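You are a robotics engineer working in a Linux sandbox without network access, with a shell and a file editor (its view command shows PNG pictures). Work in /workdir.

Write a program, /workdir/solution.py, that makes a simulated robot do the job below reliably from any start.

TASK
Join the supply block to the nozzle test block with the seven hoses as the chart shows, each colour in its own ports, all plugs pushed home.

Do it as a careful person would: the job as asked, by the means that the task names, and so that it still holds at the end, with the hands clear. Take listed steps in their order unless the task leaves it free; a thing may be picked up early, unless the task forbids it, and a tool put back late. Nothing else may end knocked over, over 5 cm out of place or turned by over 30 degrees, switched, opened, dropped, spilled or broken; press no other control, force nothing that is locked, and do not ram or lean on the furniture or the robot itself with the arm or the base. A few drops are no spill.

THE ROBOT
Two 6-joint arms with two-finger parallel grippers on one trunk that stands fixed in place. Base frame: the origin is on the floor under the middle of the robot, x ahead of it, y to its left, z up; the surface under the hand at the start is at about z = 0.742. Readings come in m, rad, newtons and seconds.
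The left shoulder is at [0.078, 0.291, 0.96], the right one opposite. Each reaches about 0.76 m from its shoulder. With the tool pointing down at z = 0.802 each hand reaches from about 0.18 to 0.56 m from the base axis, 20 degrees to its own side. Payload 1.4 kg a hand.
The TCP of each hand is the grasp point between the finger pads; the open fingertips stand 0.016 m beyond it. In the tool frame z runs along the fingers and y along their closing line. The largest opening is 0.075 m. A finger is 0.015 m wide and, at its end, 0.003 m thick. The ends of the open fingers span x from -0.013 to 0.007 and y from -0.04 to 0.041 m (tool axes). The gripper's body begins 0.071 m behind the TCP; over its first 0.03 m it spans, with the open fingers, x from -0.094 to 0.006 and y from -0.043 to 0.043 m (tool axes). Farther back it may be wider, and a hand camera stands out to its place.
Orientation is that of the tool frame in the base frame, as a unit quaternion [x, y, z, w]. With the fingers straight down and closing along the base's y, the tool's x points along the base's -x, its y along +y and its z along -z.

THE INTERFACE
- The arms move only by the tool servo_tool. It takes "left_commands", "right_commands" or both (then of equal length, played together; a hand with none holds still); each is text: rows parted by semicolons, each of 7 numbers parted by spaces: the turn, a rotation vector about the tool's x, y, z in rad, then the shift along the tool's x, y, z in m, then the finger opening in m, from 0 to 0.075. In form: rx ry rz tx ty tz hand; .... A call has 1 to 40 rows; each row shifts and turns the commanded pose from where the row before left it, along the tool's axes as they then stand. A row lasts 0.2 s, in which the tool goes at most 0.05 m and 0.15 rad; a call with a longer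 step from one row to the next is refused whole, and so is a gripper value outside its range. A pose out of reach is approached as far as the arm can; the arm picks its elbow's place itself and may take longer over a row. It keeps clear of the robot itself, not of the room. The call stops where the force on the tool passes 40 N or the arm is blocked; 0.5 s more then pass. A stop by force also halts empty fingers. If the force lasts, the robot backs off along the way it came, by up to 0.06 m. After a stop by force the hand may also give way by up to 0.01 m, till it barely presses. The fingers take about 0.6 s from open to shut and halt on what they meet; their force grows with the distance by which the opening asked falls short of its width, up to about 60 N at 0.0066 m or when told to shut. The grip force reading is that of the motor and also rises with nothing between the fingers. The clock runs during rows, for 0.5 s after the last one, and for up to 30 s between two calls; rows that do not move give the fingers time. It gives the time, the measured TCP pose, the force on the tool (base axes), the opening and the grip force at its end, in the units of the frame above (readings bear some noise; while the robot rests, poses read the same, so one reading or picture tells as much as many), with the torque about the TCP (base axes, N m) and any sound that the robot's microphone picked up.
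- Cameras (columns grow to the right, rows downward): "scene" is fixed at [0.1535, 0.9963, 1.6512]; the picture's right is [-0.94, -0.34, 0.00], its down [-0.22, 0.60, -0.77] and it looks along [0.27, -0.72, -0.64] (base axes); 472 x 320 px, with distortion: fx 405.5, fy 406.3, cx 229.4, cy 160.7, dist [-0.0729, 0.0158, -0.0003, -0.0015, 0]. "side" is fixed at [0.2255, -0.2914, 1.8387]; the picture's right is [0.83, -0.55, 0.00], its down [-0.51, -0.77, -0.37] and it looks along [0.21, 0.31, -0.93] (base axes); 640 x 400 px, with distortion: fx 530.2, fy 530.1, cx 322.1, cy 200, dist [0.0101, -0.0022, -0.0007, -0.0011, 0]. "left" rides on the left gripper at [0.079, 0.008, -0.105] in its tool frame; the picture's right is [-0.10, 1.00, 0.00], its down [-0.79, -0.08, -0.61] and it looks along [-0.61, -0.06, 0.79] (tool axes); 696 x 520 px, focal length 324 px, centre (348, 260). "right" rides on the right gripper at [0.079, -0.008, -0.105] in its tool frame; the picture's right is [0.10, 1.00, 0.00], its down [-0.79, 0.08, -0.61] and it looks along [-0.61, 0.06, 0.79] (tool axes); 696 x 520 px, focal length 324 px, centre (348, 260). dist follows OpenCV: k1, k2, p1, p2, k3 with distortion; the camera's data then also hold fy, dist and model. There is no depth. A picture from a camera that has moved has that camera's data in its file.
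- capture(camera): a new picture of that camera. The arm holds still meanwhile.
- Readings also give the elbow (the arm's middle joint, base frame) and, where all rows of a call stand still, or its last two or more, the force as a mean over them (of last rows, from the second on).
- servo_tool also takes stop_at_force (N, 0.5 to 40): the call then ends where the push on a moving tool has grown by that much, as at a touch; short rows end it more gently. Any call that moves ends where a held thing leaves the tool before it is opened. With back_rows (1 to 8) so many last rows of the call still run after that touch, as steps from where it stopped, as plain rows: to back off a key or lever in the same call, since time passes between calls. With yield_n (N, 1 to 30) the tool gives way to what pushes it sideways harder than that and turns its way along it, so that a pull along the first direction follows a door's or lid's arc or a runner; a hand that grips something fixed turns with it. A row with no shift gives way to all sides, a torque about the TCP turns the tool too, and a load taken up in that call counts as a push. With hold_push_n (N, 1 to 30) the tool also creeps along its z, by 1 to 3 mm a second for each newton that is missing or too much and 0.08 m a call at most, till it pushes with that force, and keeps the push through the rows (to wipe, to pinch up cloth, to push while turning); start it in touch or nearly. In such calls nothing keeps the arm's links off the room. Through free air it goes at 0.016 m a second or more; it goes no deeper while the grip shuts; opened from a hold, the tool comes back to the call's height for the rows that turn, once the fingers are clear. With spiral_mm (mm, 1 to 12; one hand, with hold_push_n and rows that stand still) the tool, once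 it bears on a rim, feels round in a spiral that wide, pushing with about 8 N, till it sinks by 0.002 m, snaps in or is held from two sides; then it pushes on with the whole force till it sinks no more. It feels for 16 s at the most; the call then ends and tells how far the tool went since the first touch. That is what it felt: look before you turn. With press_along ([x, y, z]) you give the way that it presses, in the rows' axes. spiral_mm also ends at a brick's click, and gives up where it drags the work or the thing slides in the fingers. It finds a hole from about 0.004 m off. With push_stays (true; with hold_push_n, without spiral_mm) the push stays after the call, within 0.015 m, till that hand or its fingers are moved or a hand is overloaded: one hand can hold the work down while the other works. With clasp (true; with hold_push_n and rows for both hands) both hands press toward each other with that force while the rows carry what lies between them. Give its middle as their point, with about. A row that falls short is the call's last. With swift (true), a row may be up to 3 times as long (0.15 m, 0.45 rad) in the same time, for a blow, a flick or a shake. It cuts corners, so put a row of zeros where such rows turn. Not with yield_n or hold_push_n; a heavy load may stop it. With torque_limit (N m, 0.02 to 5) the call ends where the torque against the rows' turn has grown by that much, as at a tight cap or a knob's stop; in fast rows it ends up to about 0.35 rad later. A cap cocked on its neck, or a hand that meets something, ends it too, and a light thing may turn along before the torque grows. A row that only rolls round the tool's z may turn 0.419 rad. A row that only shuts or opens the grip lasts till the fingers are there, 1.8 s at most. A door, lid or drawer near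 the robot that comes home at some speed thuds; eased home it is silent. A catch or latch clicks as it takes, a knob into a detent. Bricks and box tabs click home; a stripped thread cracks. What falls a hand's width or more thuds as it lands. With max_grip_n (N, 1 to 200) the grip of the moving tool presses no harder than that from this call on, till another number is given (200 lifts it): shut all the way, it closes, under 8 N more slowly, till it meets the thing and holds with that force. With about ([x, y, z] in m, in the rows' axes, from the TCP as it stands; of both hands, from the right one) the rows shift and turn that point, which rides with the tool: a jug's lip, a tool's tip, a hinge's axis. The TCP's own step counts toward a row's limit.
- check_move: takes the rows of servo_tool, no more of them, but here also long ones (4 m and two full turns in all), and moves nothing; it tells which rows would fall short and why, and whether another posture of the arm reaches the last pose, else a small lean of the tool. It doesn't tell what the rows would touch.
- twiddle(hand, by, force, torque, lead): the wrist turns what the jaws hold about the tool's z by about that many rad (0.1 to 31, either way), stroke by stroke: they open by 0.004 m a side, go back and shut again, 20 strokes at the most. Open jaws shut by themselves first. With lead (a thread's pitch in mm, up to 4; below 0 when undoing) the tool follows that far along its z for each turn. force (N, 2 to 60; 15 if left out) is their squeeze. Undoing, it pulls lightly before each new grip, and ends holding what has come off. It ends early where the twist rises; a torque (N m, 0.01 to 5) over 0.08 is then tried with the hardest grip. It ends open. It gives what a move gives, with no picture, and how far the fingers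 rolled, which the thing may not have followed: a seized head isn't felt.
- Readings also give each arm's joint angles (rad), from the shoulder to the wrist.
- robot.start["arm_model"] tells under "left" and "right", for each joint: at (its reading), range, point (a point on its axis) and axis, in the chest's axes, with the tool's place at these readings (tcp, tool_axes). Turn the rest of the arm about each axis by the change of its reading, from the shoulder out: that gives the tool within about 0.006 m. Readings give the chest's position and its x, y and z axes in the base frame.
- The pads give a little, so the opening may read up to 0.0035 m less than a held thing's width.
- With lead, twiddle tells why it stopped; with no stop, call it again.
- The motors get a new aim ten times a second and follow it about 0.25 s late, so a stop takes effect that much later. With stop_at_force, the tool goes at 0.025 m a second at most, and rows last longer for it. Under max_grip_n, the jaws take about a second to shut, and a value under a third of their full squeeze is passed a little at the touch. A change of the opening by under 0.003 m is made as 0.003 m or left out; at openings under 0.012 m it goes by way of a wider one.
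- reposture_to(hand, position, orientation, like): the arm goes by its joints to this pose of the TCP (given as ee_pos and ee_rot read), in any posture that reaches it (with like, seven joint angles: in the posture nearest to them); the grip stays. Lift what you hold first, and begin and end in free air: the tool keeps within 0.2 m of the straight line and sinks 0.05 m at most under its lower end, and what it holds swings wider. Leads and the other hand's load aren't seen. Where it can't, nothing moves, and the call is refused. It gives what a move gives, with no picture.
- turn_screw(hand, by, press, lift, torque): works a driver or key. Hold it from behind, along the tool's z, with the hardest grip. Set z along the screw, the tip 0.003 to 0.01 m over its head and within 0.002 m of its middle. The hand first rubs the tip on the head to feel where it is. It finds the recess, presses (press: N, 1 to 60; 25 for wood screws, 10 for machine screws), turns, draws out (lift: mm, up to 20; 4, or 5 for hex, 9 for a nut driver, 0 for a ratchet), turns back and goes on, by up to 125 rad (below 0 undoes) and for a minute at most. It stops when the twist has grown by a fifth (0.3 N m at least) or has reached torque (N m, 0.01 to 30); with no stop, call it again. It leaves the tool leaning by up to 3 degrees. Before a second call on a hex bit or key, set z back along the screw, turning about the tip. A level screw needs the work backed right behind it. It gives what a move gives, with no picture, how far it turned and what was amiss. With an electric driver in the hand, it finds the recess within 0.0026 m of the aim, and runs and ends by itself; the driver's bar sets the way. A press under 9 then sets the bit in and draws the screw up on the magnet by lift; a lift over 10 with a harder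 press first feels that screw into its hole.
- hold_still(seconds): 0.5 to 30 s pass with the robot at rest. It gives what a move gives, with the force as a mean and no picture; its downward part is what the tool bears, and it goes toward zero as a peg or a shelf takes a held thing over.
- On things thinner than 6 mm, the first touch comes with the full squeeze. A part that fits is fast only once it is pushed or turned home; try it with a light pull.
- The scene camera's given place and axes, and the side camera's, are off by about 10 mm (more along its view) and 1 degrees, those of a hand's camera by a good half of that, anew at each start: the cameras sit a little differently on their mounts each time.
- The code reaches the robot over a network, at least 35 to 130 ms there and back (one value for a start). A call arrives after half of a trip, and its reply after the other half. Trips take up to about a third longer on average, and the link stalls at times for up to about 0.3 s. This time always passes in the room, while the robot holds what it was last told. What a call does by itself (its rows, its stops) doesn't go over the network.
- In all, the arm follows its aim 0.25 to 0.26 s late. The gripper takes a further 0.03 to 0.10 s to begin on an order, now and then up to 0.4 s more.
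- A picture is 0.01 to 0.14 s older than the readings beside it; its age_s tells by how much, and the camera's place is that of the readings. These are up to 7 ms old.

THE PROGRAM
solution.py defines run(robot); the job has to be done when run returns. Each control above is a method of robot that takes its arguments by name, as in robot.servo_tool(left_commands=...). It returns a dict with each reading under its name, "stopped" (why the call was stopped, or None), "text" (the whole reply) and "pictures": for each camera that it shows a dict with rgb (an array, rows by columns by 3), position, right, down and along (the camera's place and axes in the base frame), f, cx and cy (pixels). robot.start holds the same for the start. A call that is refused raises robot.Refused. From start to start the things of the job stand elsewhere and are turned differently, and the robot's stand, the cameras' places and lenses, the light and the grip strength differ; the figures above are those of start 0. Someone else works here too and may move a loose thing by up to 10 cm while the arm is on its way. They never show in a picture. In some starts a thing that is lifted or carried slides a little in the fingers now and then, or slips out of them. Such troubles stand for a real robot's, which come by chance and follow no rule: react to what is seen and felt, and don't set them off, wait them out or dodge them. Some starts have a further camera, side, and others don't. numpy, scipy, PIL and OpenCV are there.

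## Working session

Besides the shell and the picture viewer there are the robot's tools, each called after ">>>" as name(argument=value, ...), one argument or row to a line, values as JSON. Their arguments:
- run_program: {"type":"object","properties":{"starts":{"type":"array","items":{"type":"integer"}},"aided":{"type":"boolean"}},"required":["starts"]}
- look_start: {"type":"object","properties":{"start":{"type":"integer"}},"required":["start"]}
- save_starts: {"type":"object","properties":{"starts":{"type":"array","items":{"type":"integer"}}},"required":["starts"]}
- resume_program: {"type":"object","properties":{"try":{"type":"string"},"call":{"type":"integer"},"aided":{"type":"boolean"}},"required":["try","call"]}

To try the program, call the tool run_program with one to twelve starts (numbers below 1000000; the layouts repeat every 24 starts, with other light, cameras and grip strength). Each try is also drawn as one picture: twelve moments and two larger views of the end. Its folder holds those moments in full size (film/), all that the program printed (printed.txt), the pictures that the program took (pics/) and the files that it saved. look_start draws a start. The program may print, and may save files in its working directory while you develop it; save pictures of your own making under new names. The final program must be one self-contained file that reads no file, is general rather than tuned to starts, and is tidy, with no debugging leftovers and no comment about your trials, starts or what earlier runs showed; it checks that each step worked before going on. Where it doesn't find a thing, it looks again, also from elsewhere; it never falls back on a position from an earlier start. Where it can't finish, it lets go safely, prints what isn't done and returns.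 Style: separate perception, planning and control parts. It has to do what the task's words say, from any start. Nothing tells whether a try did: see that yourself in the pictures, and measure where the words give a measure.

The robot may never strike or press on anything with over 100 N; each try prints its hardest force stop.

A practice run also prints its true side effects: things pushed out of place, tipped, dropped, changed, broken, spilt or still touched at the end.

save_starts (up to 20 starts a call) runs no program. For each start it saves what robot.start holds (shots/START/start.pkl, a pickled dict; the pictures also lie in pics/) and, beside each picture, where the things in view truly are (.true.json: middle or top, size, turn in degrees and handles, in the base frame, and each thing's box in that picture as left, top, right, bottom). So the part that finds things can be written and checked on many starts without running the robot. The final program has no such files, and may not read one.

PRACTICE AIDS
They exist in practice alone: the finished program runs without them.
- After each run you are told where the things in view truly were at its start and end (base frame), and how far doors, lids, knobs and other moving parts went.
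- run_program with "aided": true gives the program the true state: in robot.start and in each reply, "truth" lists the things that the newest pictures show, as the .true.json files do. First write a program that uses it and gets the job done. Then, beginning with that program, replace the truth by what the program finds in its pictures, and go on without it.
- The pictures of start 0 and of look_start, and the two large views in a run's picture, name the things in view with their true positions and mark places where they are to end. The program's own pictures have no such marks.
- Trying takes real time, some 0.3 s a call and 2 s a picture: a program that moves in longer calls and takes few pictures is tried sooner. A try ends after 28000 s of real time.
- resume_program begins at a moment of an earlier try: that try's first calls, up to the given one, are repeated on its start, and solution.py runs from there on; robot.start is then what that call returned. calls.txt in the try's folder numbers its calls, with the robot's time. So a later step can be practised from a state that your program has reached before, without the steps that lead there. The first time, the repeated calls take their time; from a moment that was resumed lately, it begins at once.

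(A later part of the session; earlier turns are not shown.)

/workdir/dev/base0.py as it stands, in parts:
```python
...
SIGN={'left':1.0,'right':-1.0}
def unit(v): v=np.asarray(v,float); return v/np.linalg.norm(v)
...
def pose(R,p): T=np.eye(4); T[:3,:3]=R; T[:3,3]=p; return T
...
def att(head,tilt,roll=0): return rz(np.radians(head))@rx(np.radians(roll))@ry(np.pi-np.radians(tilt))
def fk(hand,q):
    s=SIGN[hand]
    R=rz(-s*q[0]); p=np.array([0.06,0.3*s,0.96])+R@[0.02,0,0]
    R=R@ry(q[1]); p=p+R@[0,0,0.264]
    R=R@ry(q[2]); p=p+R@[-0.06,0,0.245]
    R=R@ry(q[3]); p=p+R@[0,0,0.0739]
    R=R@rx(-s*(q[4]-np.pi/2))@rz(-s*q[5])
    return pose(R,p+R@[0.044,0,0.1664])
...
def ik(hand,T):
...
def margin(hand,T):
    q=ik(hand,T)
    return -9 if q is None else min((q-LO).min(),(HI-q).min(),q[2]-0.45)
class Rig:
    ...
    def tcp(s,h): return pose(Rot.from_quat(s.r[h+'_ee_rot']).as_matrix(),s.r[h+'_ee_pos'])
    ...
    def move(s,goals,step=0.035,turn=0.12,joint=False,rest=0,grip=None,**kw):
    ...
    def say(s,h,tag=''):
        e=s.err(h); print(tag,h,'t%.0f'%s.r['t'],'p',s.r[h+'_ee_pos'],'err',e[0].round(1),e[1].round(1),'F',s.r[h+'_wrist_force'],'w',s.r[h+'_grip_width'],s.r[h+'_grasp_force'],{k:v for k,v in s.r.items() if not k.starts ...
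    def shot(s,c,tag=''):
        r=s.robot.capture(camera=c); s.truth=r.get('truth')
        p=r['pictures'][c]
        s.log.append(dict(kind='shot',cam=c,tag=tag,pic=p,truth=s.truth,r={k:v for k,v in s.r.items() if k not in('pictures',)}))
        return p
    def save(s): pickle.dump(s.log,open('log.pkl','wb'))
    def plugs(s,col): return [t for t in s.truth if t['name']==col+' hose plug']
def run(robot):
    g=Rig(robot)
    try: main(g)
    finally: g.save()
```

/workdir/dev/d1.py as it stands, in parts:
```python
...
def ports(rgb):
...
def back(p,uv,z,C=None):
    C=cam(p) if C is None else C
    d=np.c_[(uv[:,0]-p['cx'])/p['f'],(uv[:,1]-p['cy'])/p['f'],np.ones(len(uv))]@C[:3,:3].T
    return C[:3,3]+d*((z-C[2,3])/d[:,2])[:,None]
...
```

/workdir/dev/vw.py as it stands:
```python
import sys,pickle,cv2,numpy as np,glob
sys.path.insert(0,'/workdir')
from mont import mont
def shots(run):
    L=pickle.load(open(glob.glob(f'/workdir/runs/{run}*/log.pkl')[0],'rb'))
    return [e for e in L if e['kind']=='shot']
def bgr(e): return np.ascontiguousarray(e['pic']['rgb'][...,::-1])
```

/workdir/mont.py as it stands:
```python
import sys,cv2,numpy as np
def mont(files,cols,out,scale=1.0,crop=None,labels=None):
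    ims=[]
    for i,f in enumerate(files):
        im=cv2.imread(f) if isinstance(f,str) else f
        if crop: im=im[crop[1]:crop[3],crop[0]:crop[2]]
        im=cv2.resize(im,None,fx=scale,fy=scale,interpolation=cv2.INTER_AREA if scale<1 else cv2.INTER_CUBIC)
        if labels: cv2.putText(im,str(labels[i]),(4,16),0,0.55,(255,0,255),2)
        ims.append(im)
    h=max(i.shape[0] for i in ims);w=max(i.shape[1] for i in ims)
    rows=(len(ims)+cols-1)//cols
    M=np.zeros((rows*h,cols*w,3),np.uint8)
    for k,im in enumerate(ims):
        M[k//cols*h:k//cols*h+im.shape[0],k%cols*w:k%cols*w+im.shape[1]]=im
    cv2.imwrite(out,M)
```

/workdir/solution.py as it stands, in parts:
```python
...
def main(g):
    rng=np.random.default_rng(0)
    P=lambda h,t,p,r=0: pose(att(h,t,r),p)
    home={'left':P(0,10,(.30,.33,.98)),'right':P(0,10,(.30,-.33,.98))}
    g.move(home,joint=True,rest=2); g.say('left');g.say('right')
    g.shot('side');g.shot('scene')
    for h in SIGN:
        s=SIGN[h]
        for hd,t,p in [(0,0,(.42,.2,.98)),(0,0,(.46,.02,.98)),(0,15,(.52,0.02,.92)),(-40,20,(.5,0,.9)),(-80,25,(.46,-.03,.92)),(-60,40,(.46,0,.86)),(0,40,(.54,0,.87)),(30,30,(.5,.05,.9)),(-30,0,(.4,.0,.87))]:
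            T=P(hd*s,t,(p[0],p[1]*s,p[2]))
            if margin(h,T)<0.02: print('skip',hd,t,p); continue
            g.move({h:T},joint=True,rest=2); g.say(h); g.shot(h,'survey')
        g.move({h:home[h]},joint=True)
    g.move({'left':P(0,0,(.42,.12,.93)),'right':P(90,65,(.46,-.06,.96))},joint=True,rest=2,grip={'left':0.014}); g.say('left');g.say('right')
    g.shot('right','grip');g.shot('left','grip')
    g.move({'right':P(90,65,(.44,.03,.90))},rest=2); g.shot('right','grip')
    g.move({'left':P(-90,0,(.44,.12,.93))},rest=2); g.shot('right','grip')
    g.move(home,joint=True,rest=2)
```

```bash
cd /workdir/dev; cat > d2.py <<'E'
from d1 import *
from scipy.optimize import least_squares
import sys
X0={'left':pose(Rot.from_rotvec([-0.4957,-0.5463,1.602]).as_matrix(),[.0797,.0078,-.1042]),'right':pose(Rot.from_rotvec([-0.534,-0.4835,1.4157]).as_matrix(),[.0794,-.008,-.1046])}
def grav(h,q):
    # moment arms of a point mass in the hand about each joint
    def hgt(q):
        T=fk(h,q); return (T@[-.044,0,-.11,1])[2]
    return np.array([-(hgt(q+1e-5*np.eye(6)[i])-hgt(q))/1e-5 for i in range(6)])
def setup(run,init):
    obs=[]
    for i,e in enumerate(shots(run)):
        if e['tag']!='survey' and i!=17: continue
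        P=ports(e['pic']['rgb']); X=back(e['pic'],P,0.795)
        ids=[]
        for x in X:
            b=int(x[1]>0); ids.append((b,(x[0]-init[b])/0.034))
        f=np.array([k for b,k in ids]); off=np.angle(np.exp(2j*np.pi*f).mean())/2/np.pi
        ids=[(b,int(round(k-off))) for b,k in ids]
        obs.append((i,e['cam'],np.delete(e['r'][e['cam']+'_joint angles'],2),P[:,:2],np.array(ids),e))
    return obs
def model(x,h,q):
    o=x[8+18*(h=='right'):][:18]
    return fk(h,q+o[:6]+o[12:18]*grav(h,q))@X0[h]@pose(Rot.from_rotvec(o[6:9]).as_matrix(),o[9:12])
def pts(x,ids):
    B=x[:6].reshape(2,3)[ids[:,0]]; s=(ids[:,1]-3)*x[6]
    return np.c_[B[:,0]+s*np.cos(B[:,2]),B[:,1]+s*np.sin(B[:,2]),np.full(len(s),x[7])]
def proj(C,X): Y=(X-C[:3,3])@C[:3,:3]; return Y[:,:2]/Y[:,2:]*324.1+[347.5,259.5]
if __name__=='__main__':
 for run,init in [('004_start15',[.353,.35]),('004_start10',[.3,.3])]:
  obs=setup(run,init)
  print([(o[0],[tuple(map(int,k)) for k in o[4][[0,-1]]]) for o in obs if len(o[4])])
  obs=[o for o in obs if len(o[4])]
  for sag in (1e-4,0.3):
    sig=np.r_[[.05]*6,[.01]*3,[.004]*3,[sag]*6]
    def res(x,full=False):
        r=[(proj(model(x,h,q),pts(x,ids))-P).ravel() for i,h,q,P,ids,e in obs]
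        if full: return r
        return np.concatenate(r+[x[8:26]/sig,x[26:]/sig])
    x=np.r_[init[0]+.1,-.07,0,init[1]+.1,.05,0,.034,.79,np.zeros(36)]
    x=least_squares(res,x,loss='soft_l1',f_scale=2).x
    print(x[:8]);print(x[8:].reshape(2,18).round(3)); print([(o[0],r.reshape(-1,2).mean(0).round(1).tolist()) for o,r in zip(obs,res(x,True))])
E
python3 d2.py
```

```text
[(2, [(0, 6), (1, 1)]), (3, [(0, 6), (1, 4)]), (4, [(0, 6), (0, 0)]), (5, [(1, 6), (1, 3)]), (6, [(0, 7), (0, 5)]), (7, [(1, 6), (1, 4)]), (8, [(0, 6), (1, 0)]), (9, [(0, 4), (0, 0)]), (10, [(1, 3), (1, 1)]), (11, [(1, 5), (1, 1)]), (12, [(0, 6), (0, 5)]), (13, [(0, 6), (0, 5)]), (14, [(0, 6), (1, 5)]), (15, [(1, 2), (0, 1)]), (17, [(0, 6), (1, 1)])]
[ 0.4606 -0.0964 -0.0332  0.4648  0.0297 -0.0229  0.0363  0.7351]
[[ 0.032  0.177 -0.1   -0.022  0.079 -0.054 -0.049 -0.04  -0.034  0.008  0.002 -0.017  0.     0.     0.     0.    -0.     0.   ]
 [-0.032  0.102 -0.02   0.032  0.066 -0.025 -0.021  0.038  0.05  -0.011 -0.005  0.001  0.    -0.    -0.     0.     0.     0.   ]]
[(2, [-2.3, -0.8]), (3, [-4.9, -1.6]), (4, [2.6, 1.1]), (5, [-7.9, -0.7]), (6, [20.5, 17.4]), (7, [-0.5, -11.5]), (8, [0.2, -3.0]), (9, [-0.5, 1.3]), (10, [-0.5, -0.8]), (11, [1.4, 1.2]), (12, [0.5, -2.1]), (13, [-1.3, 9.8]), (14, [1.1, -3.8]), (15, [-1.4, -0.3]), (17, [3.9, 9.9])]
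[ 0.4529 -0.0962 -0.0321  0.4565  0.0293 -0.012   0.036   0.7425]
[[ 0.037  0.047  0.104 -0.023  0.059 -0.049 -0.045 -0.023 -0.022  0.006 -0.006 -0.008 -0.     0.161 -0.644  1.056  0.579 -0.   ]
 [-0.029 -0.065  0.222  0.036  0.049 -0.022 -0.04   0.029  0.04  -0.01  -0.018  0.017 -0.     0.195 -0.73   1.106  1.627  0.   ]]
[(2, [-2.6, -1.4]), (3, [-4.6, 0.1]), (4, [2.2, -0.1]), (5, [-4.7, -0.6]), (6, [18.3, 15.9]), (7, [0.1, -9.9]), (8, [-1.2, -2.7]), (9, [-0.1, 1.0]), (10, [-1.0, -0.5]), (11, [1.6, 0.8]), (12, [0.7, -0.7]), (13, [-0.2, 1.5]), (14, [0.6, -0.6]), (15, [-0.7, -0.3]), (17, [3.9, 9.6])]
[(2, [(0, 6), (1, 1)]), (3, [(0, 6), (1, 6)]), (4, [(0, 6), (0, 0)]), (5, [(0, 3), (1, 6)]), (6, [(0, 6), (0, 6)]), (7, [(1, 6), (1, 5)]), (8, [(0, 6), (1, 2)]), (9, [(0, 6), (1, 2)]), (10, [(1, 6), (1, 3)]), (11, [(1, 6), (1, 0)]), (12, [(1, 4), (1, 1)]), (14, [(0, 6), (0, 5)]), (15, [(1, 6), (0, 2)]), (17, [(0, 6), (0, 1)])]
[ 0.408  -0.0647  0.0047  0.4077  0.061   0.0052  0.0365  0.7772]
[[-0.007  0.051 -0.098  0.086 -0.012  0.013 -0.03  -0.001 -0.007  0.006 -0.002 -0.01   0.    -0.     0.    -0.     0.    -0.   ]
 [ 0.012 -0.005  0.014 -0.02   0.018 -0.013 -0.003  0.003  0.001  0.     0.003 -0.001 -0.     0.     0.     0.    -0.     0.   ]]
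[(2, [0.2, 0.9]), (3, [0.7, 2.4]), (4, [-1.7, -2.7]), (5, [31.5, -2.6]), (6, [1.2, -0.7]), (7, [0.3, -1.7]), (8, [-0.5, 0.3]), (9, [0.3, 0.2]), (10, [0.2, -0.3]), (11, [-0.3, -0.3]), (12, [1.1, 0.6]), (14, [-0.1, 0.1]), (15, [-0.3, 0.0]), (17, [0.4, -1.0])]
[ 0.4045 -0.0695  0.0094  0.4046  0.0552 -0.008   0.0362  0.7825]
[[ 0.     0.218 -0.495  0.199 -0.025  0.013 -0.041 -0.004 -0.011  0.008 -0.01   0.002  0.    -0.266  0.991 -0.626  1.012  0.   ]
 [ 0.013 -0.096  0.063 -0.019  0.025 -0.006 -0.002  0.002  0.001  0.     0.002  0.    -0.     0.135 -0.08   0.078 -0.024  0.   ]]
[(2, [0.5, 1.5]), (3, [0.7, 1.8]), (4, [-1.8, -1.8]), (5, [7.6, -7.7]), (6, [-0.9, -1.4]), (7, [2.4, 1.1]), (8, [-0.1, 0.1]), (9, [0.1, 0.2]), (10, [0.1, 0.3]), (11, [-0.2, -0.1]), (12, [0.4, 0.1]), (14, [-0.1, 0.1]), (15, [-0.1, -0.1]), (17, [-0.8, -2.0])]/workdir/dev/d2.py:18: RuntimeWarning: Mean of empty slice.
  f=np.array([k for b,k in ids]); off=np.angle(np.exp(2j*np.pi*f).mean())/2/np.pi
numpy/_core/_methods.py:144: RuntimeWarning: invalid value encountered in scalar divide
  ret = ret.dtype.type(ret / rcount)
```

```bash
cd /workdir; python3 - <<'E'
s=open('dev/base0.py').read()
s=s.replace("""def run(robot):
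    g=Rig(robot)
    try: main(g)
    finally: g.save()
""","""P=lambda h,t,p,r=0: pose(att(h,t,r),p)
def run(robot):
    import contextlib
    g=Rig(robot)
    with open('out.txt','w') as f, contextlib.redirect_stdout(f):
        try: main(g)
        finally: g.save()
def tr(g,col):
    g.truth=g.r.get('truth')
    print('   ',col,[(t['centre'],t['yaw'],t.get('tilt')) for t in g.plugs(col)])
""")
open('dev/base0.py','w').write(s)
E
cat > dev/e2.py <<'E'

def main(g):
    h='left'
    g.move({h:P(0,0,(.314,.285,.82)),'right':P(90,40,(.38,.0,.93))},joint=True,rest=2,grip={h:0.04}); g.say(h); g.shot(h)
    g.move({h:P(0,0,(.314,.285,.78))},rest=2); g.say(h); g.shot(h)
    for z in np.arange(.772,.738,-.004):
        g.move({h:P(0,0,(.314,.285,z))},rest=2); g.say(h,'%.3f'%z)
    g.shot(h)
    z=g.tcp(h)[2,3]
    g.move({h:P(0,0,(.314,.285,z+.003))},rest=2); g.say(h)
    g.move({h:g.cmd[h]},rest=4,grip={h:0}); g.say(h); tr(g,'white'); g.shot(h)
    g.move({h:P(0,0,(.33,.25,.82))},rest=2); g.say(h); tr(g,'white'); g.shot(h); g.shot('right')
    g.move({h:P(0,40,(.36,.2,.86))},rest=2); g.say(h); tr(g,'white'); g.shot('right')
    g.move({h:P(0,85,(.42,.2,.90))},rest=2); g.say(h); tr(g,'white'); g.shot('right');g.shot(h)
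    g.move({h:P(0,85,(.42,.2,1.0))},rest=4); g.say(h); tr(g,'white'); g.shot('right')
    g.move({h:P(0,10,(.40,.2,1.02))},rest=4); g.say(h); tr(g,'white'); g.shot('right')
    g.move({h:P(0,10,(.40,.2,1.02))},rest=4,max_grip_n=3); g.say(h); tr(g,'white'); g.shot('right')
E
cat dev/base0.py dev/e2.py > solution.py
```

```text
(no output)
```

>>> run_program(
  starts=[15],
  aided=true,
)

```text
start 15: the program ran to its end; ended at 33 s after 31 calls; force stops 0; side effects: hs white a is still touched; picture: runs/005_start15/film.png
truly, at the start (base frame, m): white hose middle [0.462, 0.285, 0.744]; white hose plug middle [0.314, 0.285, 0.747], turned 90.0 degrees; white hose plug middle [0.61, 0.285, 0.747], turned 90.0 degrees; yellow hose middle [0.45, 0.246, 0.744]; yellow hose plug middle [0.302, 0.243, 0.747], turned 91.0 degrees; yellow hose plug middle [0.598, 0.249, 0.747], turned 91.0 degrees; orange hose middle [0.455, 0.187, 0.744]; orange hose plug middle [0.307, 0.187, 0.747], turned 90.0 degrees; orange hose plug middle [0.603, 0.188, 0.747], turned 90.0 degrees; black hose middle [0.439, 0.152, 0.744]; black hose plug middle [0.29, 0.156, 0.747], turned 89.0 degrees; black hose plug middle [0.587, 0.149, 0.747], turned 89.0 degrees; blue hose middle [0.554, -0.184, 0.744]; blue hose plug middle [0.407, -0.16, 0.747], turned 81.0 degrees; blue hose plug middle [0.701, -0.204, 0.747], turned 84.0 degrees; red hose middle [0.487, -0.225, 0.744]
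truly, at the end (base frame, m): white hose middle [0.482, 0.194, 0.918]; white hose plug middle [0.397, 0.205, 1.007], turned 84.0 degrees; white hose plug middle [0.512, 0.189, 0.775], turned 82.0 degrees; yellow hose middle [0.45, 0.246, 0.744]; yellow hose plug middle [0.302, 0.243, 0.747], turned 91.0 degrees; yellow hose plug middle [0.598, 0.249, 0.747], turned 91.0 degrees; orange hose middle [0.455, 0.187, 0.744]; orange hose plug middle [0.307, 0.187, 0.747], turned 90.0 degrees; orange hose plug middle [0.603, 0.188, 0.747], turned 90.0 degrees; black hose middle [0.439, 0.152, 0.744]; black hose plug middle [0.29, 0.156, 0.747], turned 89.0 degrees; black hose plug middle [0.587, 0.149, 0.747], turned 89.0 degrees; blue hose middle [0.554, -0.184, 0.744]; blue hose plug middle [0.407, -0.16, 0.747], turned 81.0 degrees; blue hose plug middle [0.701, -0.204, 0.747], turned 84.0 degrees; red hose middle [0.487, -0.225, 0.744]
```

```bash
cd /workdir/dev; cat ../runs/005*/out.txt;  python3 -c "
from vw import *
S=shots('005'); 
k=range(len(S))
mont([cv2.rotate(bgr(S[i]),1) for i in k],4,'../v/a.png',0.7,labels=k)
"
```

```text
 left t4 p [0.3146, 0.286, 0.8214] err [0.6 1.  1.4] [0.2 0.1 0. ] F [-0.7, 0.6, 1.9] w 0.04 0.0 
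 left t6 p [0.3143, 0.2858, 0.7821] err [0.3 0.8 2.1] [0.2 0.  0. ] F [-0.3, 1.6, 1.3] w 0.04 0.1 
0.772 left t7 p [0.3137, 0.2858, 0.7736] err [-0.3  0.8  1.6] [0.2 0.2 0. ] F [0.3, 0.2, 0.6] w 0.04 0.0 
0.768 left t8 p [0.3147, 0.2855, 0.7704] err [0.7 0.5 2.4] [0.2 0.1 0. ] F [-0.2, 0.5, 1.6] w 0.04 0.0 
0.764 left t9 p [0.3147, 0.2859, 0.7657] err [0.7 0.9 1.7] [0.2 0.1 0. ] F [-0.3, 0.1, 0.8] w 0.04 0.1 
0.760 left t11 p [0.3147, 0.2857, 0.762] err [0.7 0.7 2. ] [0.2 0.2 0. ] F [0.4, 0.0, 0.9] w 0.04 0.1 
0.756 left t12 p [0.3154, 0.2855, 0.7578] err [1.4 0.5 1.8] [0.2 0.  0. ] F [0.7, -0.1, 1.2] w 0.04 0.0 
0.752 left t13 p [0.3156, 0.2856, 0.7561] err [1.6 0.6 4.1] [0.2 0.  0. ] F [-0.8, 1.2, 3.9] w 0.04 0.0 
0.748 left t14 p [0.3158, 0.2856, 0.7556] err [1.8 0.6 7.6] [ 0.2 -0.1  0. ] F [-0.7, 0.7, 7.6] w 0.04 0.0 
0.744 left t15 p [0.316, 0.2852, 0.7553] err [ 2.   0.2 11.3] [ 0.2 -0.1  0. ] F [-1.9, 2.0, 11.1] w 0.04 0.0 
0.740 left t16 p [0.3159, 0.2853, 0.7549] err [ 1.9  0.3 14.9] [ 0.2 -0.1  0. ] F [-2.5, 0.1, 12.4] w 0.04 0.2 
 left t18 p [0.3154, 0.2854, 0.757] err [ 1.4  0.4 -0.9] [0.2 0.1 0. ] F [0.2, 0.2, 0.2] w 0.04 0.0 
 left t19 p [0.3151, 0.2851, 0.7569] err [ 1.1  0.1 -1. ] [0.2 0.2 0. ] F [0.8, 1.3, -0.5] w 0.0129 52.9 
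    white [([0.314, 0.289, 0.747], 85.0, 90), ([0.61, 0.286, 0.747], 91.0, 90)]
 left t21 p [0.3282, 0.2503, 0.8161] err [-1.8  0.3 -3.9] [0.2 0.6 0.1] F [0.8, -0.1, -1.2] w 0.0129 52.9 
    white [([0.327, 0.256, 0.806], 85.0, 90), ([0.612, 0.285, 0.748], 101.0, 84)]
 left t23 p [0.3577, 0.2006, 0.8571] err [-2.3  0.6 -2.9] [ 0.2  0.7 -0.2] F [1.2, 0.3, -0.5] w 0.0129 52.6 
    white [([0.365, 0.21, 0.837], 81.0, 51), ([0.609, 0.262, 0.754], 111.0, 54)]
 left t26 p [0.4202, 0.1993, 0.9007] err [ 0.2 -0.7  0.7] [-0.   0.1 -0.3] F [1.6, 0.5, 0.6] w 0.0129 53.0 
    white [([0.441, 0.203, 0.877], 82.0, 9), ([0.585, 0.254, 0.766], 116.0, 18)]
 left t28 p [0.4182, 0.2011, 0.9922] err [-1.8  1.1 -7.8] [ 0.6  1.3 -0.4] F [0.0, 1.0, -1.2] w 0.0129 52.8 
    white [([0.437, 0.205, 0.967], 81.0, 10), ([0.586, 0.182, 0.834], 71.0, 14)]
 left t32 p [0.3996, 0.1999, 1.0202] err [-0.4 -0.1  0.2] [ 0.4 -0.1 -0.2] F [-2.3, 0.1, -2.1] w 0.0129 52.9 
    white [([0.397, 0.205, 1.008], 84.0, 80), ([0.517, 0.198, 0.777], 83.0, 6)]
 left t33 p [0.3996, 0.1995, 1.0203] err [-0.4 -0.5  0.3] [ 0.1 -0.1 -0.2] F [0.5, 0.3, -0.1] w 0.0137 6.3 
    white [([0.397, 0.205, 1.007], 84.0, 80), ([0.512, 0.189, 0.775], 82.0, 4)]
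```

View /workdir/v/a.png

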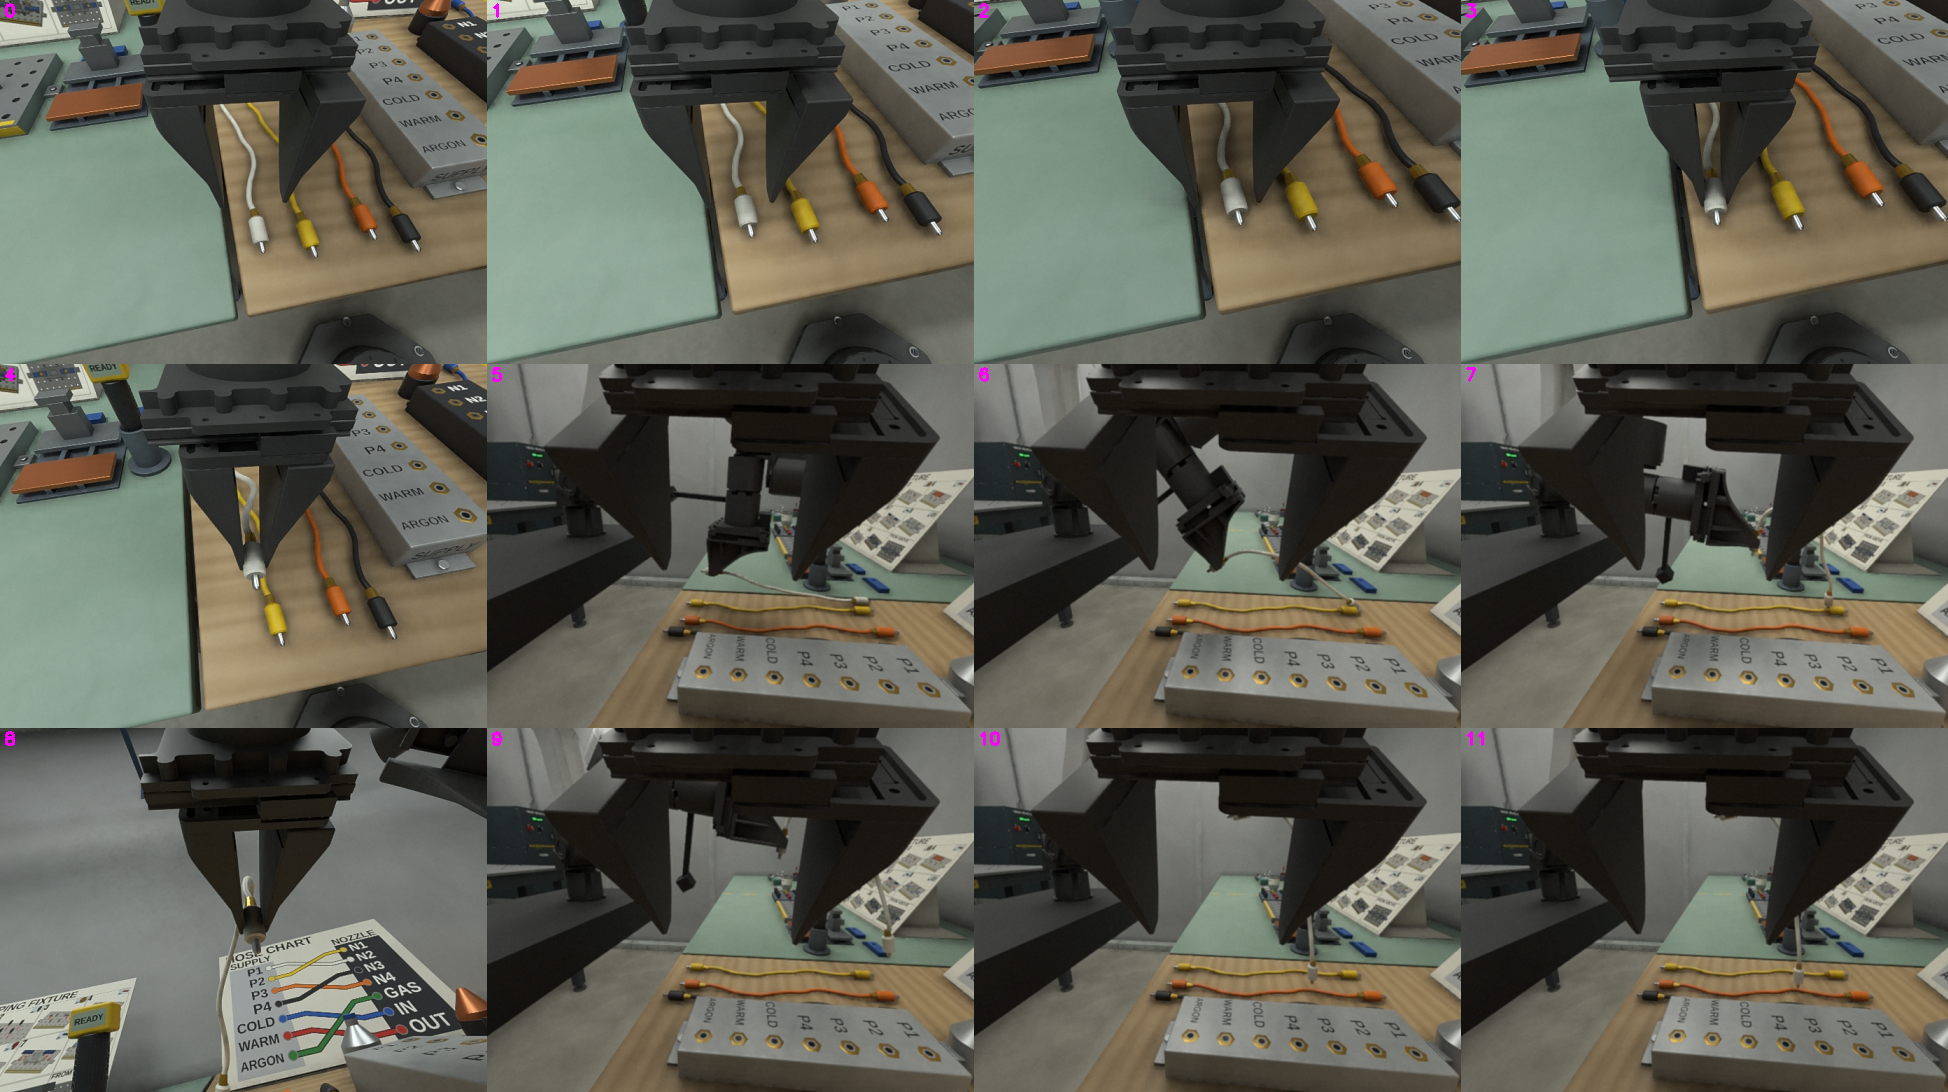

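```bash
cd /workdir; cat > dev/e3.py <<'E'

def main(g):
    h='left'; rng=np.random.default_rng(1)
    g.grip[h]=0
    g.move({'right':P(0,10,(.3,-.35,.98)),h:g.cmd[h]},joint=True,max_grip_n=200)
    n=0
    while n<60:
        T=P(rng.uniform(-110,40),rng.uniform(-25,80),(rng.uniform(.28,.58),rng.uniform(-.1,.3),rng.uniform(.87,1.02)),rng.uniform(-15,15))
        if margin(h,T)<0.08: continue
        qa,qb=ik(h,g.cmd[h]),ik(h,T)
        if abs(qa-qb).max()>1.0 or min(min((fk(h,qa+(qb-qa)*t)@[.09,0,-.12,1])[2],fk(h,qa+(qb-qa)*t)[2,3]-.02) for t in np.linspace(0,1,9))<.83: continue
        g.move({h:T},joint=True,rest=3,step=.045,turn=.14); n+=1
        g.say(h); tr(g,'white')
E
cat dev/base0.py dev/e3.py > solution.py
```

```text
(no output)
```

>>> resume_program(
  try="005_start15",
  call=29,
  aided=true,
)

```text
start 15: the program ran to its end; ended at 180 s after 61 calls; force stops 0; side effects: hs white a is still touched; picture: runs/006_start15/film.png
truly, at the start (base frame, m): white hose middle [0.462, 0.285, 0.744]; white hose plug middle [0.314, 0.285, 0.747], turned 90.0 degrees; white hose plug middle [0.61, 0.285, 0.747], turned 90.0 degrees; yellow hose middle [0.45, 0.246, 0.744]; yellow hose plug middle [0.302, 0.243, 0.747], turned 91.0 degrees; yellow hose plug middle [0.598, 0.249, 0.747], turned 91.0 degrees; orange hose middle [0.455, 0.187, 0.744]; orange hose plug middle [0.307, 0.187, 0.747], turned 90.0 degrees; orange hose plug middle [0.603, 0.188, 0.747], turned 90.0 degrees; black hose middle [0.439, 0.152, 0.744]; black hose plug middle [0.29, 0.156, 0.747], turned 89.0 degrees; black hose plug middle [0.587, 0.149, 0.747], turned 89.0 degrees; blue hose middle [0.554, -0.184, 0.744]; blue hose plug middle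 [0.407, -0.16, 0.747], turned 81.0 degrees; blue hose plug middle [0.701, -0.204, 0.747], turned 84.0 degrees; red hose middle [0.487, -0.225, 0.744]
truly, at the end (base frame, m): white hose middle [0.629, -0.072, 0.88]; white hose plug middle [0.544, -0.066, 0.923], turned 66.0 degrees; white hose plug middle [0.646, -0.02, 0.757], turned 73.0 degrees; yellow hose middle [0.45, 0.254, 0.744]; yellow hose plug middle [0.302, 0.243, 0.747], turned 96.0 degrees; yellow hose plug middle [0.597, 0.252, 0.747], turned 85.0 degrees; orange hose middle [0.455, 0.187, 0.744]; orange hose plug middle [0.306, 0.187, 0.747], turned 90.0 degrees; orange hose plug middle [0.604, 0.192, 0.747], turned 95.0 degrees; black hose middle [0.44, 0.159, 0.744]; black hose plug middle [0.291, 0.158, 0.747], turned 94.0 degrees; black hose plug middle [0.587, 0.147, 0.747], turned 83.0 degrees; blue hose middle [0.552, -0.205, 0.744]; blue hose plug middle [0.404, -0.202, 0.747], turned 89.0 degrees; blue hose plug middle [0.701, -0.205, 0.747], turned 91.0 degrees; red hose middle [0.487, -0.225, 0.744]
```

```bash
cd /workdir/dev; ls ../runs; cat > d3.py <<'E'
from d2 import *
L=pickle.load(open(glob.glob('../runs/006*/log.pkl')[0],'rb'))
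h='left'
Q=[];X=[];A=[]
for e in L:
    t=[t for t in e['r']['truth'] if t['name']=='white hose plug'][0]
    Q.append(np.delete(e['r']['left_joint angles'],2));X.append(t['centre']);A.append((t['yaw'],t.get('tilt',0)))
Q=np.array(Q);X=np.array(X);A=np.array(A);G=np.array([grav(h,q) for q in Q])
def fit(use):
    def res(x,full=False):
        x=x*use
        T=np.array([fk(h,q+x[:6]+x[6:12]*g+x[20:26]*np.tanh(g/0.01)+x[26:32]*(q-Q[0])) for q,g in zip(Q,G)])
        p=(T@np.r_[x[12:15],1])[:,:3]+x[15:18]
        d=T[:,:3,:3]@unit([1,x[18],x[19]])
        tl=np.degrees(np.arccos(-d[:,2]))
        if full: return (p-X)*1000,tl-A[:,1]
        return np.r_[(p-X).ravel()*1000,tl-A[:,1],x*3]
    x=least_squares(res,np.zeros(32)).x*use
    a,b=res(x,True); print(a.std(0),b.std(),'\n  off',x[:6],'sag',x[6:12],'\n  p',x[12:15],'base',x[15:18],x[18:20],'lash',x[20:26],'gain',x[26:])
    return a,b
for on in ([],['off'],['off','base'],['off','sag'],['off','sag','base'],['off','sag','base','lash'],['off','sag','base','lash','gain']):
    u=np.zeros(32);u[12:15]=1;u[18:20]=1
    for k,s in dict(off=slice(0,6),sag=slice(6,12),base=slice(15,18),lash=slice(20,26),gain=slice(26,32)).items():
        if k in on: u[s]=1
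    print(on,end=' ');fit(u)
E
python3 d3.py
```

```text
003_start0
004_start10
004_start15
005_start15
006_start15
[] [3.601  5.1002 5.5502] 1.4667575987942472 
  off [ 0.  0.  0.  0.  0. -0.] sag [ 0. -0.  0. -0. -0. -0.] 
  p [0.0117 0.0071 0.0181] base [-0. -0.  0.] [ 0.0997 -0.0141] lash [ 0.  0. -0.  0.  0.  0.] gain [-0. -0. -0. -0.  0.  0.]
['off'] [1.9429 4.5748 4.347 ] 0.663120032636063 
  off [ 0.0028  0.038  -0.0356  0.0525  0.036  -0.0417] sag [-0. -0.  0.  0. -0.  0.] 
  p [0.0037 0.001  0.0141] base [-0. -0.  0.] [0.0416 0.0335] lash [0. 0. 0. 0. 0. 0.] gain [0. 0. 0. 0. 0. 0.]
['off', 'base'] [0.8959 1.0481 1.1246] 0.5769348026830449 
  off [ 0.0125  0.0029 -0.0016  0.0867  0.0409 -0.0372] sag [-0.  0.  0. -0. -0.  0.] 
  p [0.0019 0.0013 0.0083] base [ 0.0184 -0.0053 -0.0054] [0.037  0.0605] lash [0. 0. 0. 0. 0. 0.] gain [0. 0. 0. 0. 0. 0.]
['off', 'sag'] [1.8895 4.6478 1.9411] 0.7959855749665038 
  off [-0.0001  0.1035 -0.1329  0.0736  0.0353 -0.0406] sag [ 0.     -0.1213  0.245  -0.0182 -0.1469 -0.    ] 
  p [ 0.0026 -0.0001  0.0123] base [ 0. -0.  0.] [0.0405 0.048 ] lash [0. 0. 0. 0. 0. 0.] gain [0. 0. 0. 0. 0. 0.]
['off', 'sag', 'base'] [0.6918 1.0614 1.0588] 0.44242893919680204 
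  off [ 0.0136 -0.0242  0.0107  0.0808  0.0435 -0.0367] sag [ 0.      0.0391 -0.0286  0.1361  0.1204  0.    ] 
  p [0.0021 0.0011 0.0097] base [ 0.0191 -0.0056 -0.007 ] [0.0365 0.0574] lash [0. 0. 0. 0. 0. 0.] gain [0. 0. 0. 0. 0. 0.]
['off', 'sag', 'base', 'lash'] [0.6845 1.0451 1.0454] 0.45992658820038745 
  off [ 0.0137 -0.0112  0.0047  0.0804  0.0439 -0.0366] sag [ 0.      0.0368 -0.0257  0.0999  0.1875 -0.    ] 
  p [0.0022 0.001  0.0094] base [ 0.0192 -0.0056 -0.0071] [0.0364 0.057 ] lash [ 0.     -0.0112  0.0047  0.0027 -0.0032 -0.    ] gain [0. 0. 0. 0. 0. 0.]
['off', 'sag', 'base', 'lash', 'gain'] [0.6798 0.9983 0.9541] 0.47858609300377347 
  off [ 0.015   0.0104 -0.0092  0.0855  0.0458 -0.0362] sag [-0.     -0.0561  0.0604  0.0429  0.338  -0.    ] 
  p [0.0019 0.0009 0.0097] base [ 0.0186 -0.0054 -0.0051] [0.0359 0.0628] lash [ 0.      0.0104 -0.0092  0.0014 -0.0009 -0.    ] gain [-0.0035  0.0177 -0.0017 -0.0017  0.0069  0.0058]
```

```bash
cd /workdir/dev; cat >> d3.py <<'E'
print()
T=np.array([fk(h,q) for q in Q]); p0=np.array([.002,.001,.009,1]); d0=unit([1,.037,.06])
Pn=(T@p0)[:,:3]; y=np.r_[((X-Pn)*1000).ravel(), A[:,1]-np.degrees(np.arccos(-(T[:,:3,:3]@d0)[:,2]))]
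def col(f):
    T2=np.array([f(i,1e-5) for i in range(len(Q))])
    return np.r_[(((T2@p0)[:,:3]-Pn)*1000).ravel(),np.degrees(np.arccos(-(T2[:,:3,:3]@d0)[:,2])-np.arccos(-(T[:,:3,:3]@d0)[:,2]))]/1e-5
E6=np.eye(6);E3=np.eye(3);D=np.sign(np.diff(Q,axis=0,prepend=Q[:1]))
C={}
for j in range(6):
    C['off%d'%j]=col(lambda i,e:fk(h,Q[i]+e*E6[j]))
    C['dir%d'%j]=col(lambda i,e:fk(h,Q[i]+e*E6[j]*D[i,j]))
    C['sag%d'%j]=col(lambda i,e:fk(h,Q[i]+e*E6[j]*G[i,j]))
    C['sgn%d'%j]=col(lambda i,e:fk(h,Q[i]+e*E6[j]*np.tanh(G[i,j]/.01)))
    C['gain%d'%j]=col(lambda i,e:fk(h,Q[i]+e*E6[j]*(Q[i,j]-Q[0,j])))
for j in range(3):
    C['base%d'%j]=col(lambda i,e:pose(E3,e*E3[j])@T[i]); C['p%d'%j]=col(lambda i,e:T[i]@pose(E3,e*E3[j]))
    C['tr%d'%j]=col(lambda i,e:T[i]@pose(Rot.from_rotvec(e*E3[j]).as_matrix(),[0,0,0]))
    C['br%d'%j]=col(lambda i,e:pose(Rot.from_rotvec(e*E3[j]).as_matrix()@T[i][:3,:3],T[i][:3,3]))
    C['creep%d'%j]=col(lambda i,e:T[i]@pose(E3,e*E3[j]*i/60))
    for k in range(3): C['lin%d%d'%(j,k)]=col(lambda i,e:pose(E3,e*E3[j]*(Pn[i,k]-Pn[:,k].mean()))@T[i])
S=['base0','base1','base2','p0','p1','p2','tr1','tr2']
def ls(S):
    M=np.array([C[k] for k in S]).T; x=np.linalg.lstsq(M,y,rcond=None)[0]; return (M@x-y).std(),x
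for it in range(12):
    b=min((ls(S+[k])[0],k) for k in C if k not in S); S.append(b[1]); print(b[1],round(b[0],3),end='; ')
print({k:round(float(v),4) for k,v in zip(S,ls(S)[1])})
E
python3 d3.py | tail -1
```

```text
off3 1.646; off4 1.219; off0 0.989; dir0 0.87; lin21 0.716; lin02 0.666; lin20 0.627; sag3 0.59; sag1 0.555; dir4 0.53; dir1 0.505; off5 0.485; {'base0': 0.0178, 'base1': -0.0045, 'base2': -0.0007, 'p0': 0.0004, 'p1': 32.8589, 'p2': -0.0, 'tr1': -0.0082, 'tr2': 746.7905, 'off3': 0.0764, 'off4': 0.042, 'off0': 0.0134, 'dir0': -0.0022, 'lin21': 0.0005, 'lin02': -0.0185, 'lin20': 0.0184, 'sag3': 0.0909, 'sag1': 0.0244, 'dir4': -0.0019, 'dir1': -0.0009, 'off5': 746.757}
```

```bash
cd /workdir/dev; python3 -c "
from vw import *
S=shots('004_start15'); U=shots('005')
def c(e,x,y,w=60,h=45): return cv2.rotate(cv2.resize(bgr(e)[max(0,y-h):max(0,y-h)+2*h,x-w:x+w],(480,360),interpolation=cv2.INTER_CUBIC),1)
mont([c(S[5],390,50),c(S[5],200,195),c(S[4],305,155),c(S[17],225,100),c(U[2],328,235),c(U[2],230,220),c(U[3],330,240),c(U[8],332,245),c(U[2],120,255),c(S[18],340,350,120,90),c(U[6],380,280,120,90),c(U[7],340,290,120,90)],4,'../v/a.png')
"
```

```text
(no output)
```

View /workdir/v/a.png

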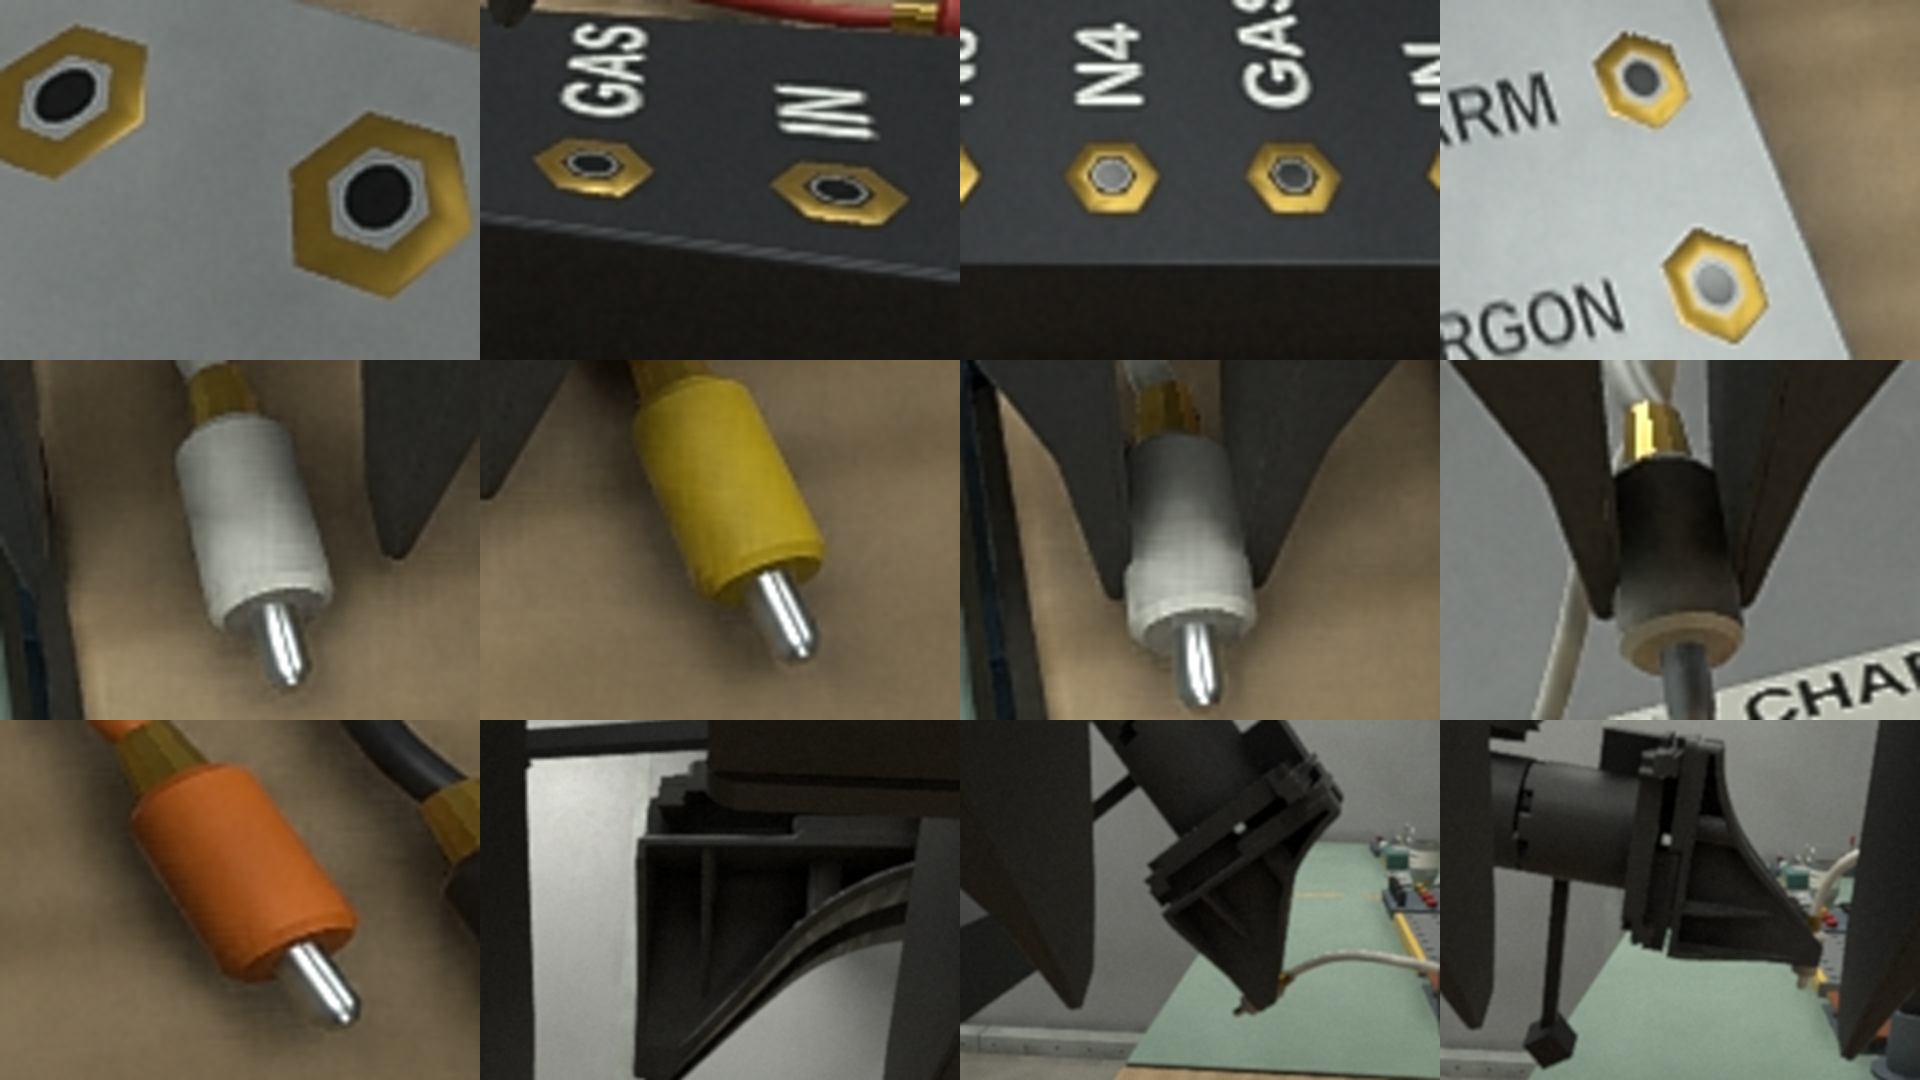

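```bash
cd /workdir/dev; cat > d4.py <<'E'
from d2 import *
RES=0.0005
def hexring():
    y,x=np.mgrid[-26:27,-26:27]*RES
    r=np.hypot(x,y); t=np.where((r>.0043)&(r<.007),1.,0); o=((r>.0085)&(r<.0125))*1.; i=(r<.0034)*1.
    return (t/t.sum()-.6*o/o.sum()-.4*i/i.sum()).astype(np.float32)
def yellow(rgb):
    f=rgb.astype(np.float32)+8
    return (f[...,0]+f[...,1]-2*f[...,2])/f.sum(2)
def rect(img,C,z,x0=.2,y0=-.25,n=(1000,1000),res=RES):
    K=np.array([[324.1,0,347.5],[0,324.1,259.5],[0,0,1]]);R=C[:3,:3].T
    H=K@np.c_[R[:,0]*res,R[:,1]*res,R@([x0,y0,z]-C[:3,3])]
    return cv2.warpPerspective(img,H,n,flags=cv2.INTER_LINEAR|cv2.WARP_INVERSE_MAP)
def find(rgb,C,z):
    W=rect(yellow(rgb),C,z); V=cv2.erode(rect(np.ones(rgb.shape[:2],np.float32),C,z),np.ones((37,37)))
    k=hexring(); S=cv2.matchTemplate(np.pad(W,26),k,cv2.TM_CCOEFF_NORMED); A=cv2.filter2D(W,-1,k)
    pk=np.argwhere((S==cv2.dilate(S,np.ones((21,21))))&(S>.6)&(A>.2)&(V>.99)); out=[]
    for i,j in pk:
        sub=lambda a,b,c:.5*(a-c)/(a-2*b+c)
        out.append([.2+RES*(j+sub(*S[i,j-1:j+2])),-.25+RES*(i+sub(*S[i-1:i+2,j])),z])
    return np.array(out).reshape(-1,3)
N=24
def model(x,h,q):
    o=x[8+N*(h=='right'):][:N]
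    T=fk(h,q+o[:6]+o[12:18]*grav(h,q))@X0[h]@pose(Rot.from_rotvec(o[6:9]).as_matrix(),o[9:12])
    c=np.array([.06,.3*SIGN[h],.96]);R=Rot.from_rotvec(o[21:24]).as_matrix()
    return pose(R,c-R@c+o[18:21])@T
def solve(run,init,sig):
    x=np.r_[init,.036,.78,np.zeros(2*N)];obs=[]
    S=[(i,e) for i,e in enumerate(shots(run)) if e['tag']=='survey' or i==17]
    def res(x,full=False):
        r=[(proj(model(x,h,q),pts(x,ids))-P).ravel() for i,h,q,P,ids in obs]
        if full: return r
        return np.concatenate(r+[x[8:8+N]/sig,x[8+N:]/sig,[(x[7]-.78)/.001,(x[6]-.036)/.002]])
    for i,e in sorted(S,key=lambda a:(a[0] not in(2,8,9,15),a[0])):
        h=e['cam'];q=np.delete(e['r'][h+'_joint angles'],2);C=model(x,h,q);X=find(e['pic']['rgb'],C,x[7])
        if not len(X): continue
        I=np.array([(b,k) for b in(0,1) for k in range(7)]);M=pts(x,I)
        best=None
        for s in (M[:,None]-X[None]).reshape(-1,3):
            D=np.linalg.norm(M[:,None]-X[None]-s,axis=2);c=np.minimum(D.min(0),.016).sum()+.3*np.linalg.norm(s)
            if best is None or c<best[0]: best=(c,D.argmin(0),D.min(0)<.016)
        obs.append((i,h,q,proj(C,X)[best[2]],I[best[1]][best[2]]))
        x=least_squares(res,x,loss='soft_l1',f_scale=2,max_nfev=15).x
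    x=least_squares(res,x).x
    print(x[:8]);print(x[8:].reshape(8,6).round(4)); print([(o[0],len(r)//2,r.reshape(-1,2).mean(0).round(1).tolist(),float(r.reshape(-1,2).std(0).mean().round(2))) for o,r in zip(obs,res(x,True))])
    return x
if __name__=='__main__':
  sig=np.r_[[.02]*3,[.06]*3,[.01]*3,[.004]*3,[.1]*6,[.02]*3,.02,.02,1e-4]
  for run,init in [('004_start15',[.465,-.075,0,.465,.05,0]),('004_start10',[.408,-.065,0,.408,.06,0])]:
    np.save(run+'.npy',solve(run,init,sig))
E
time python3 d4.py
```

```text
[  8.2508 -19.8618 -14.7943   0.4256   0.0438   0.0216   0.0367   0.7799]
[[ 0.0233  0.0058 -0.0046 -0.0858  0.0319 -0.0235]
 [ 0.0022 -0.0004  0.0069 -0.0068 -0.0007 -0.0126]
 [ 0.      0.1099  0.1505  0.1176  0.02    0.    ]
 [-0.0208  0.0233  0.0501 -0.0092  0.024  -0.    ]
 [ 0.0108  0.0003  0.0032  0.0535 -0.019  -0.0152]
 [-0.0036  0.0014  0.0016 -0.0012  0.0029  0.0011]
 [ 0.      0.0069  0.033   0.0341 -0.0043 -0.    ]
 [ 0.0208 -0.0233  0.0002 -0.0038 -0.0145  0.    ]]
[(2, 5, [-0.1, -0.0], 0.75), (8, 7, [-0.2, 0.1], 0.48), (9, 3, [-0.0, 0.0], 0.21), (15, 1, [-0.5, 0.1], 0.0), (3, 1, [1.0, -0.1], 0.0), (6, 2, [-0.0, -0.1], 0.11), (10, 4, [0.1, 0.0], 0.15)]
[ 0.4074 -0.0696  0.0039  0.4071  0.0554 -0.      0.036   0.78  ]
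[[ 0.0016 -0.0089 -0.0178  0.0269 -0.0306  0.021 ]
 [-0.0074  0.0104  0.0031  0.0042  0.     -0.0056]
 [ 0.      0.0386  0.01    0.1572  0.0387 -0.    ]
 [ 0.0035  0.0034 -0.0019 -0.0149 -0.0107 -0.    ]
 [ 0.0037 -0.0005 -0.0011 -0.0167  0.0086 -0.0216]
 [-0.0019 -0.0004 -0.001  -0.0001  0.0009  0.0005]
 [-0.      0.0011  0.0014  0.0077 -0.0026  0.    ]
 [-0.0035 -0.0034  0.003  -0.0021 -0.0002  0.    ]]
[(2, 10, [-0.2, -0.0], 0.25), (8, 6, [-0.1, 0.1], 0.19), (9, 4, [0.0, 0.0], 0.09), (15, 4, [0.0, 0.0], 0.07), (3, 1, [2.0, -0.6], 0.0), (5, 1, [-1.2, -0.1], 0.0), (6, 1, [0.1, 0.5], 0.0), (7, 2, [-0.2, -0.6], 0.23), (14, 1, [-0.0, -0.0], 0.0), (17, 5, [0.5, 0.3], 0.07)]
real	0m46.385s
user	0m57.037s
sys	0m0.668s
```

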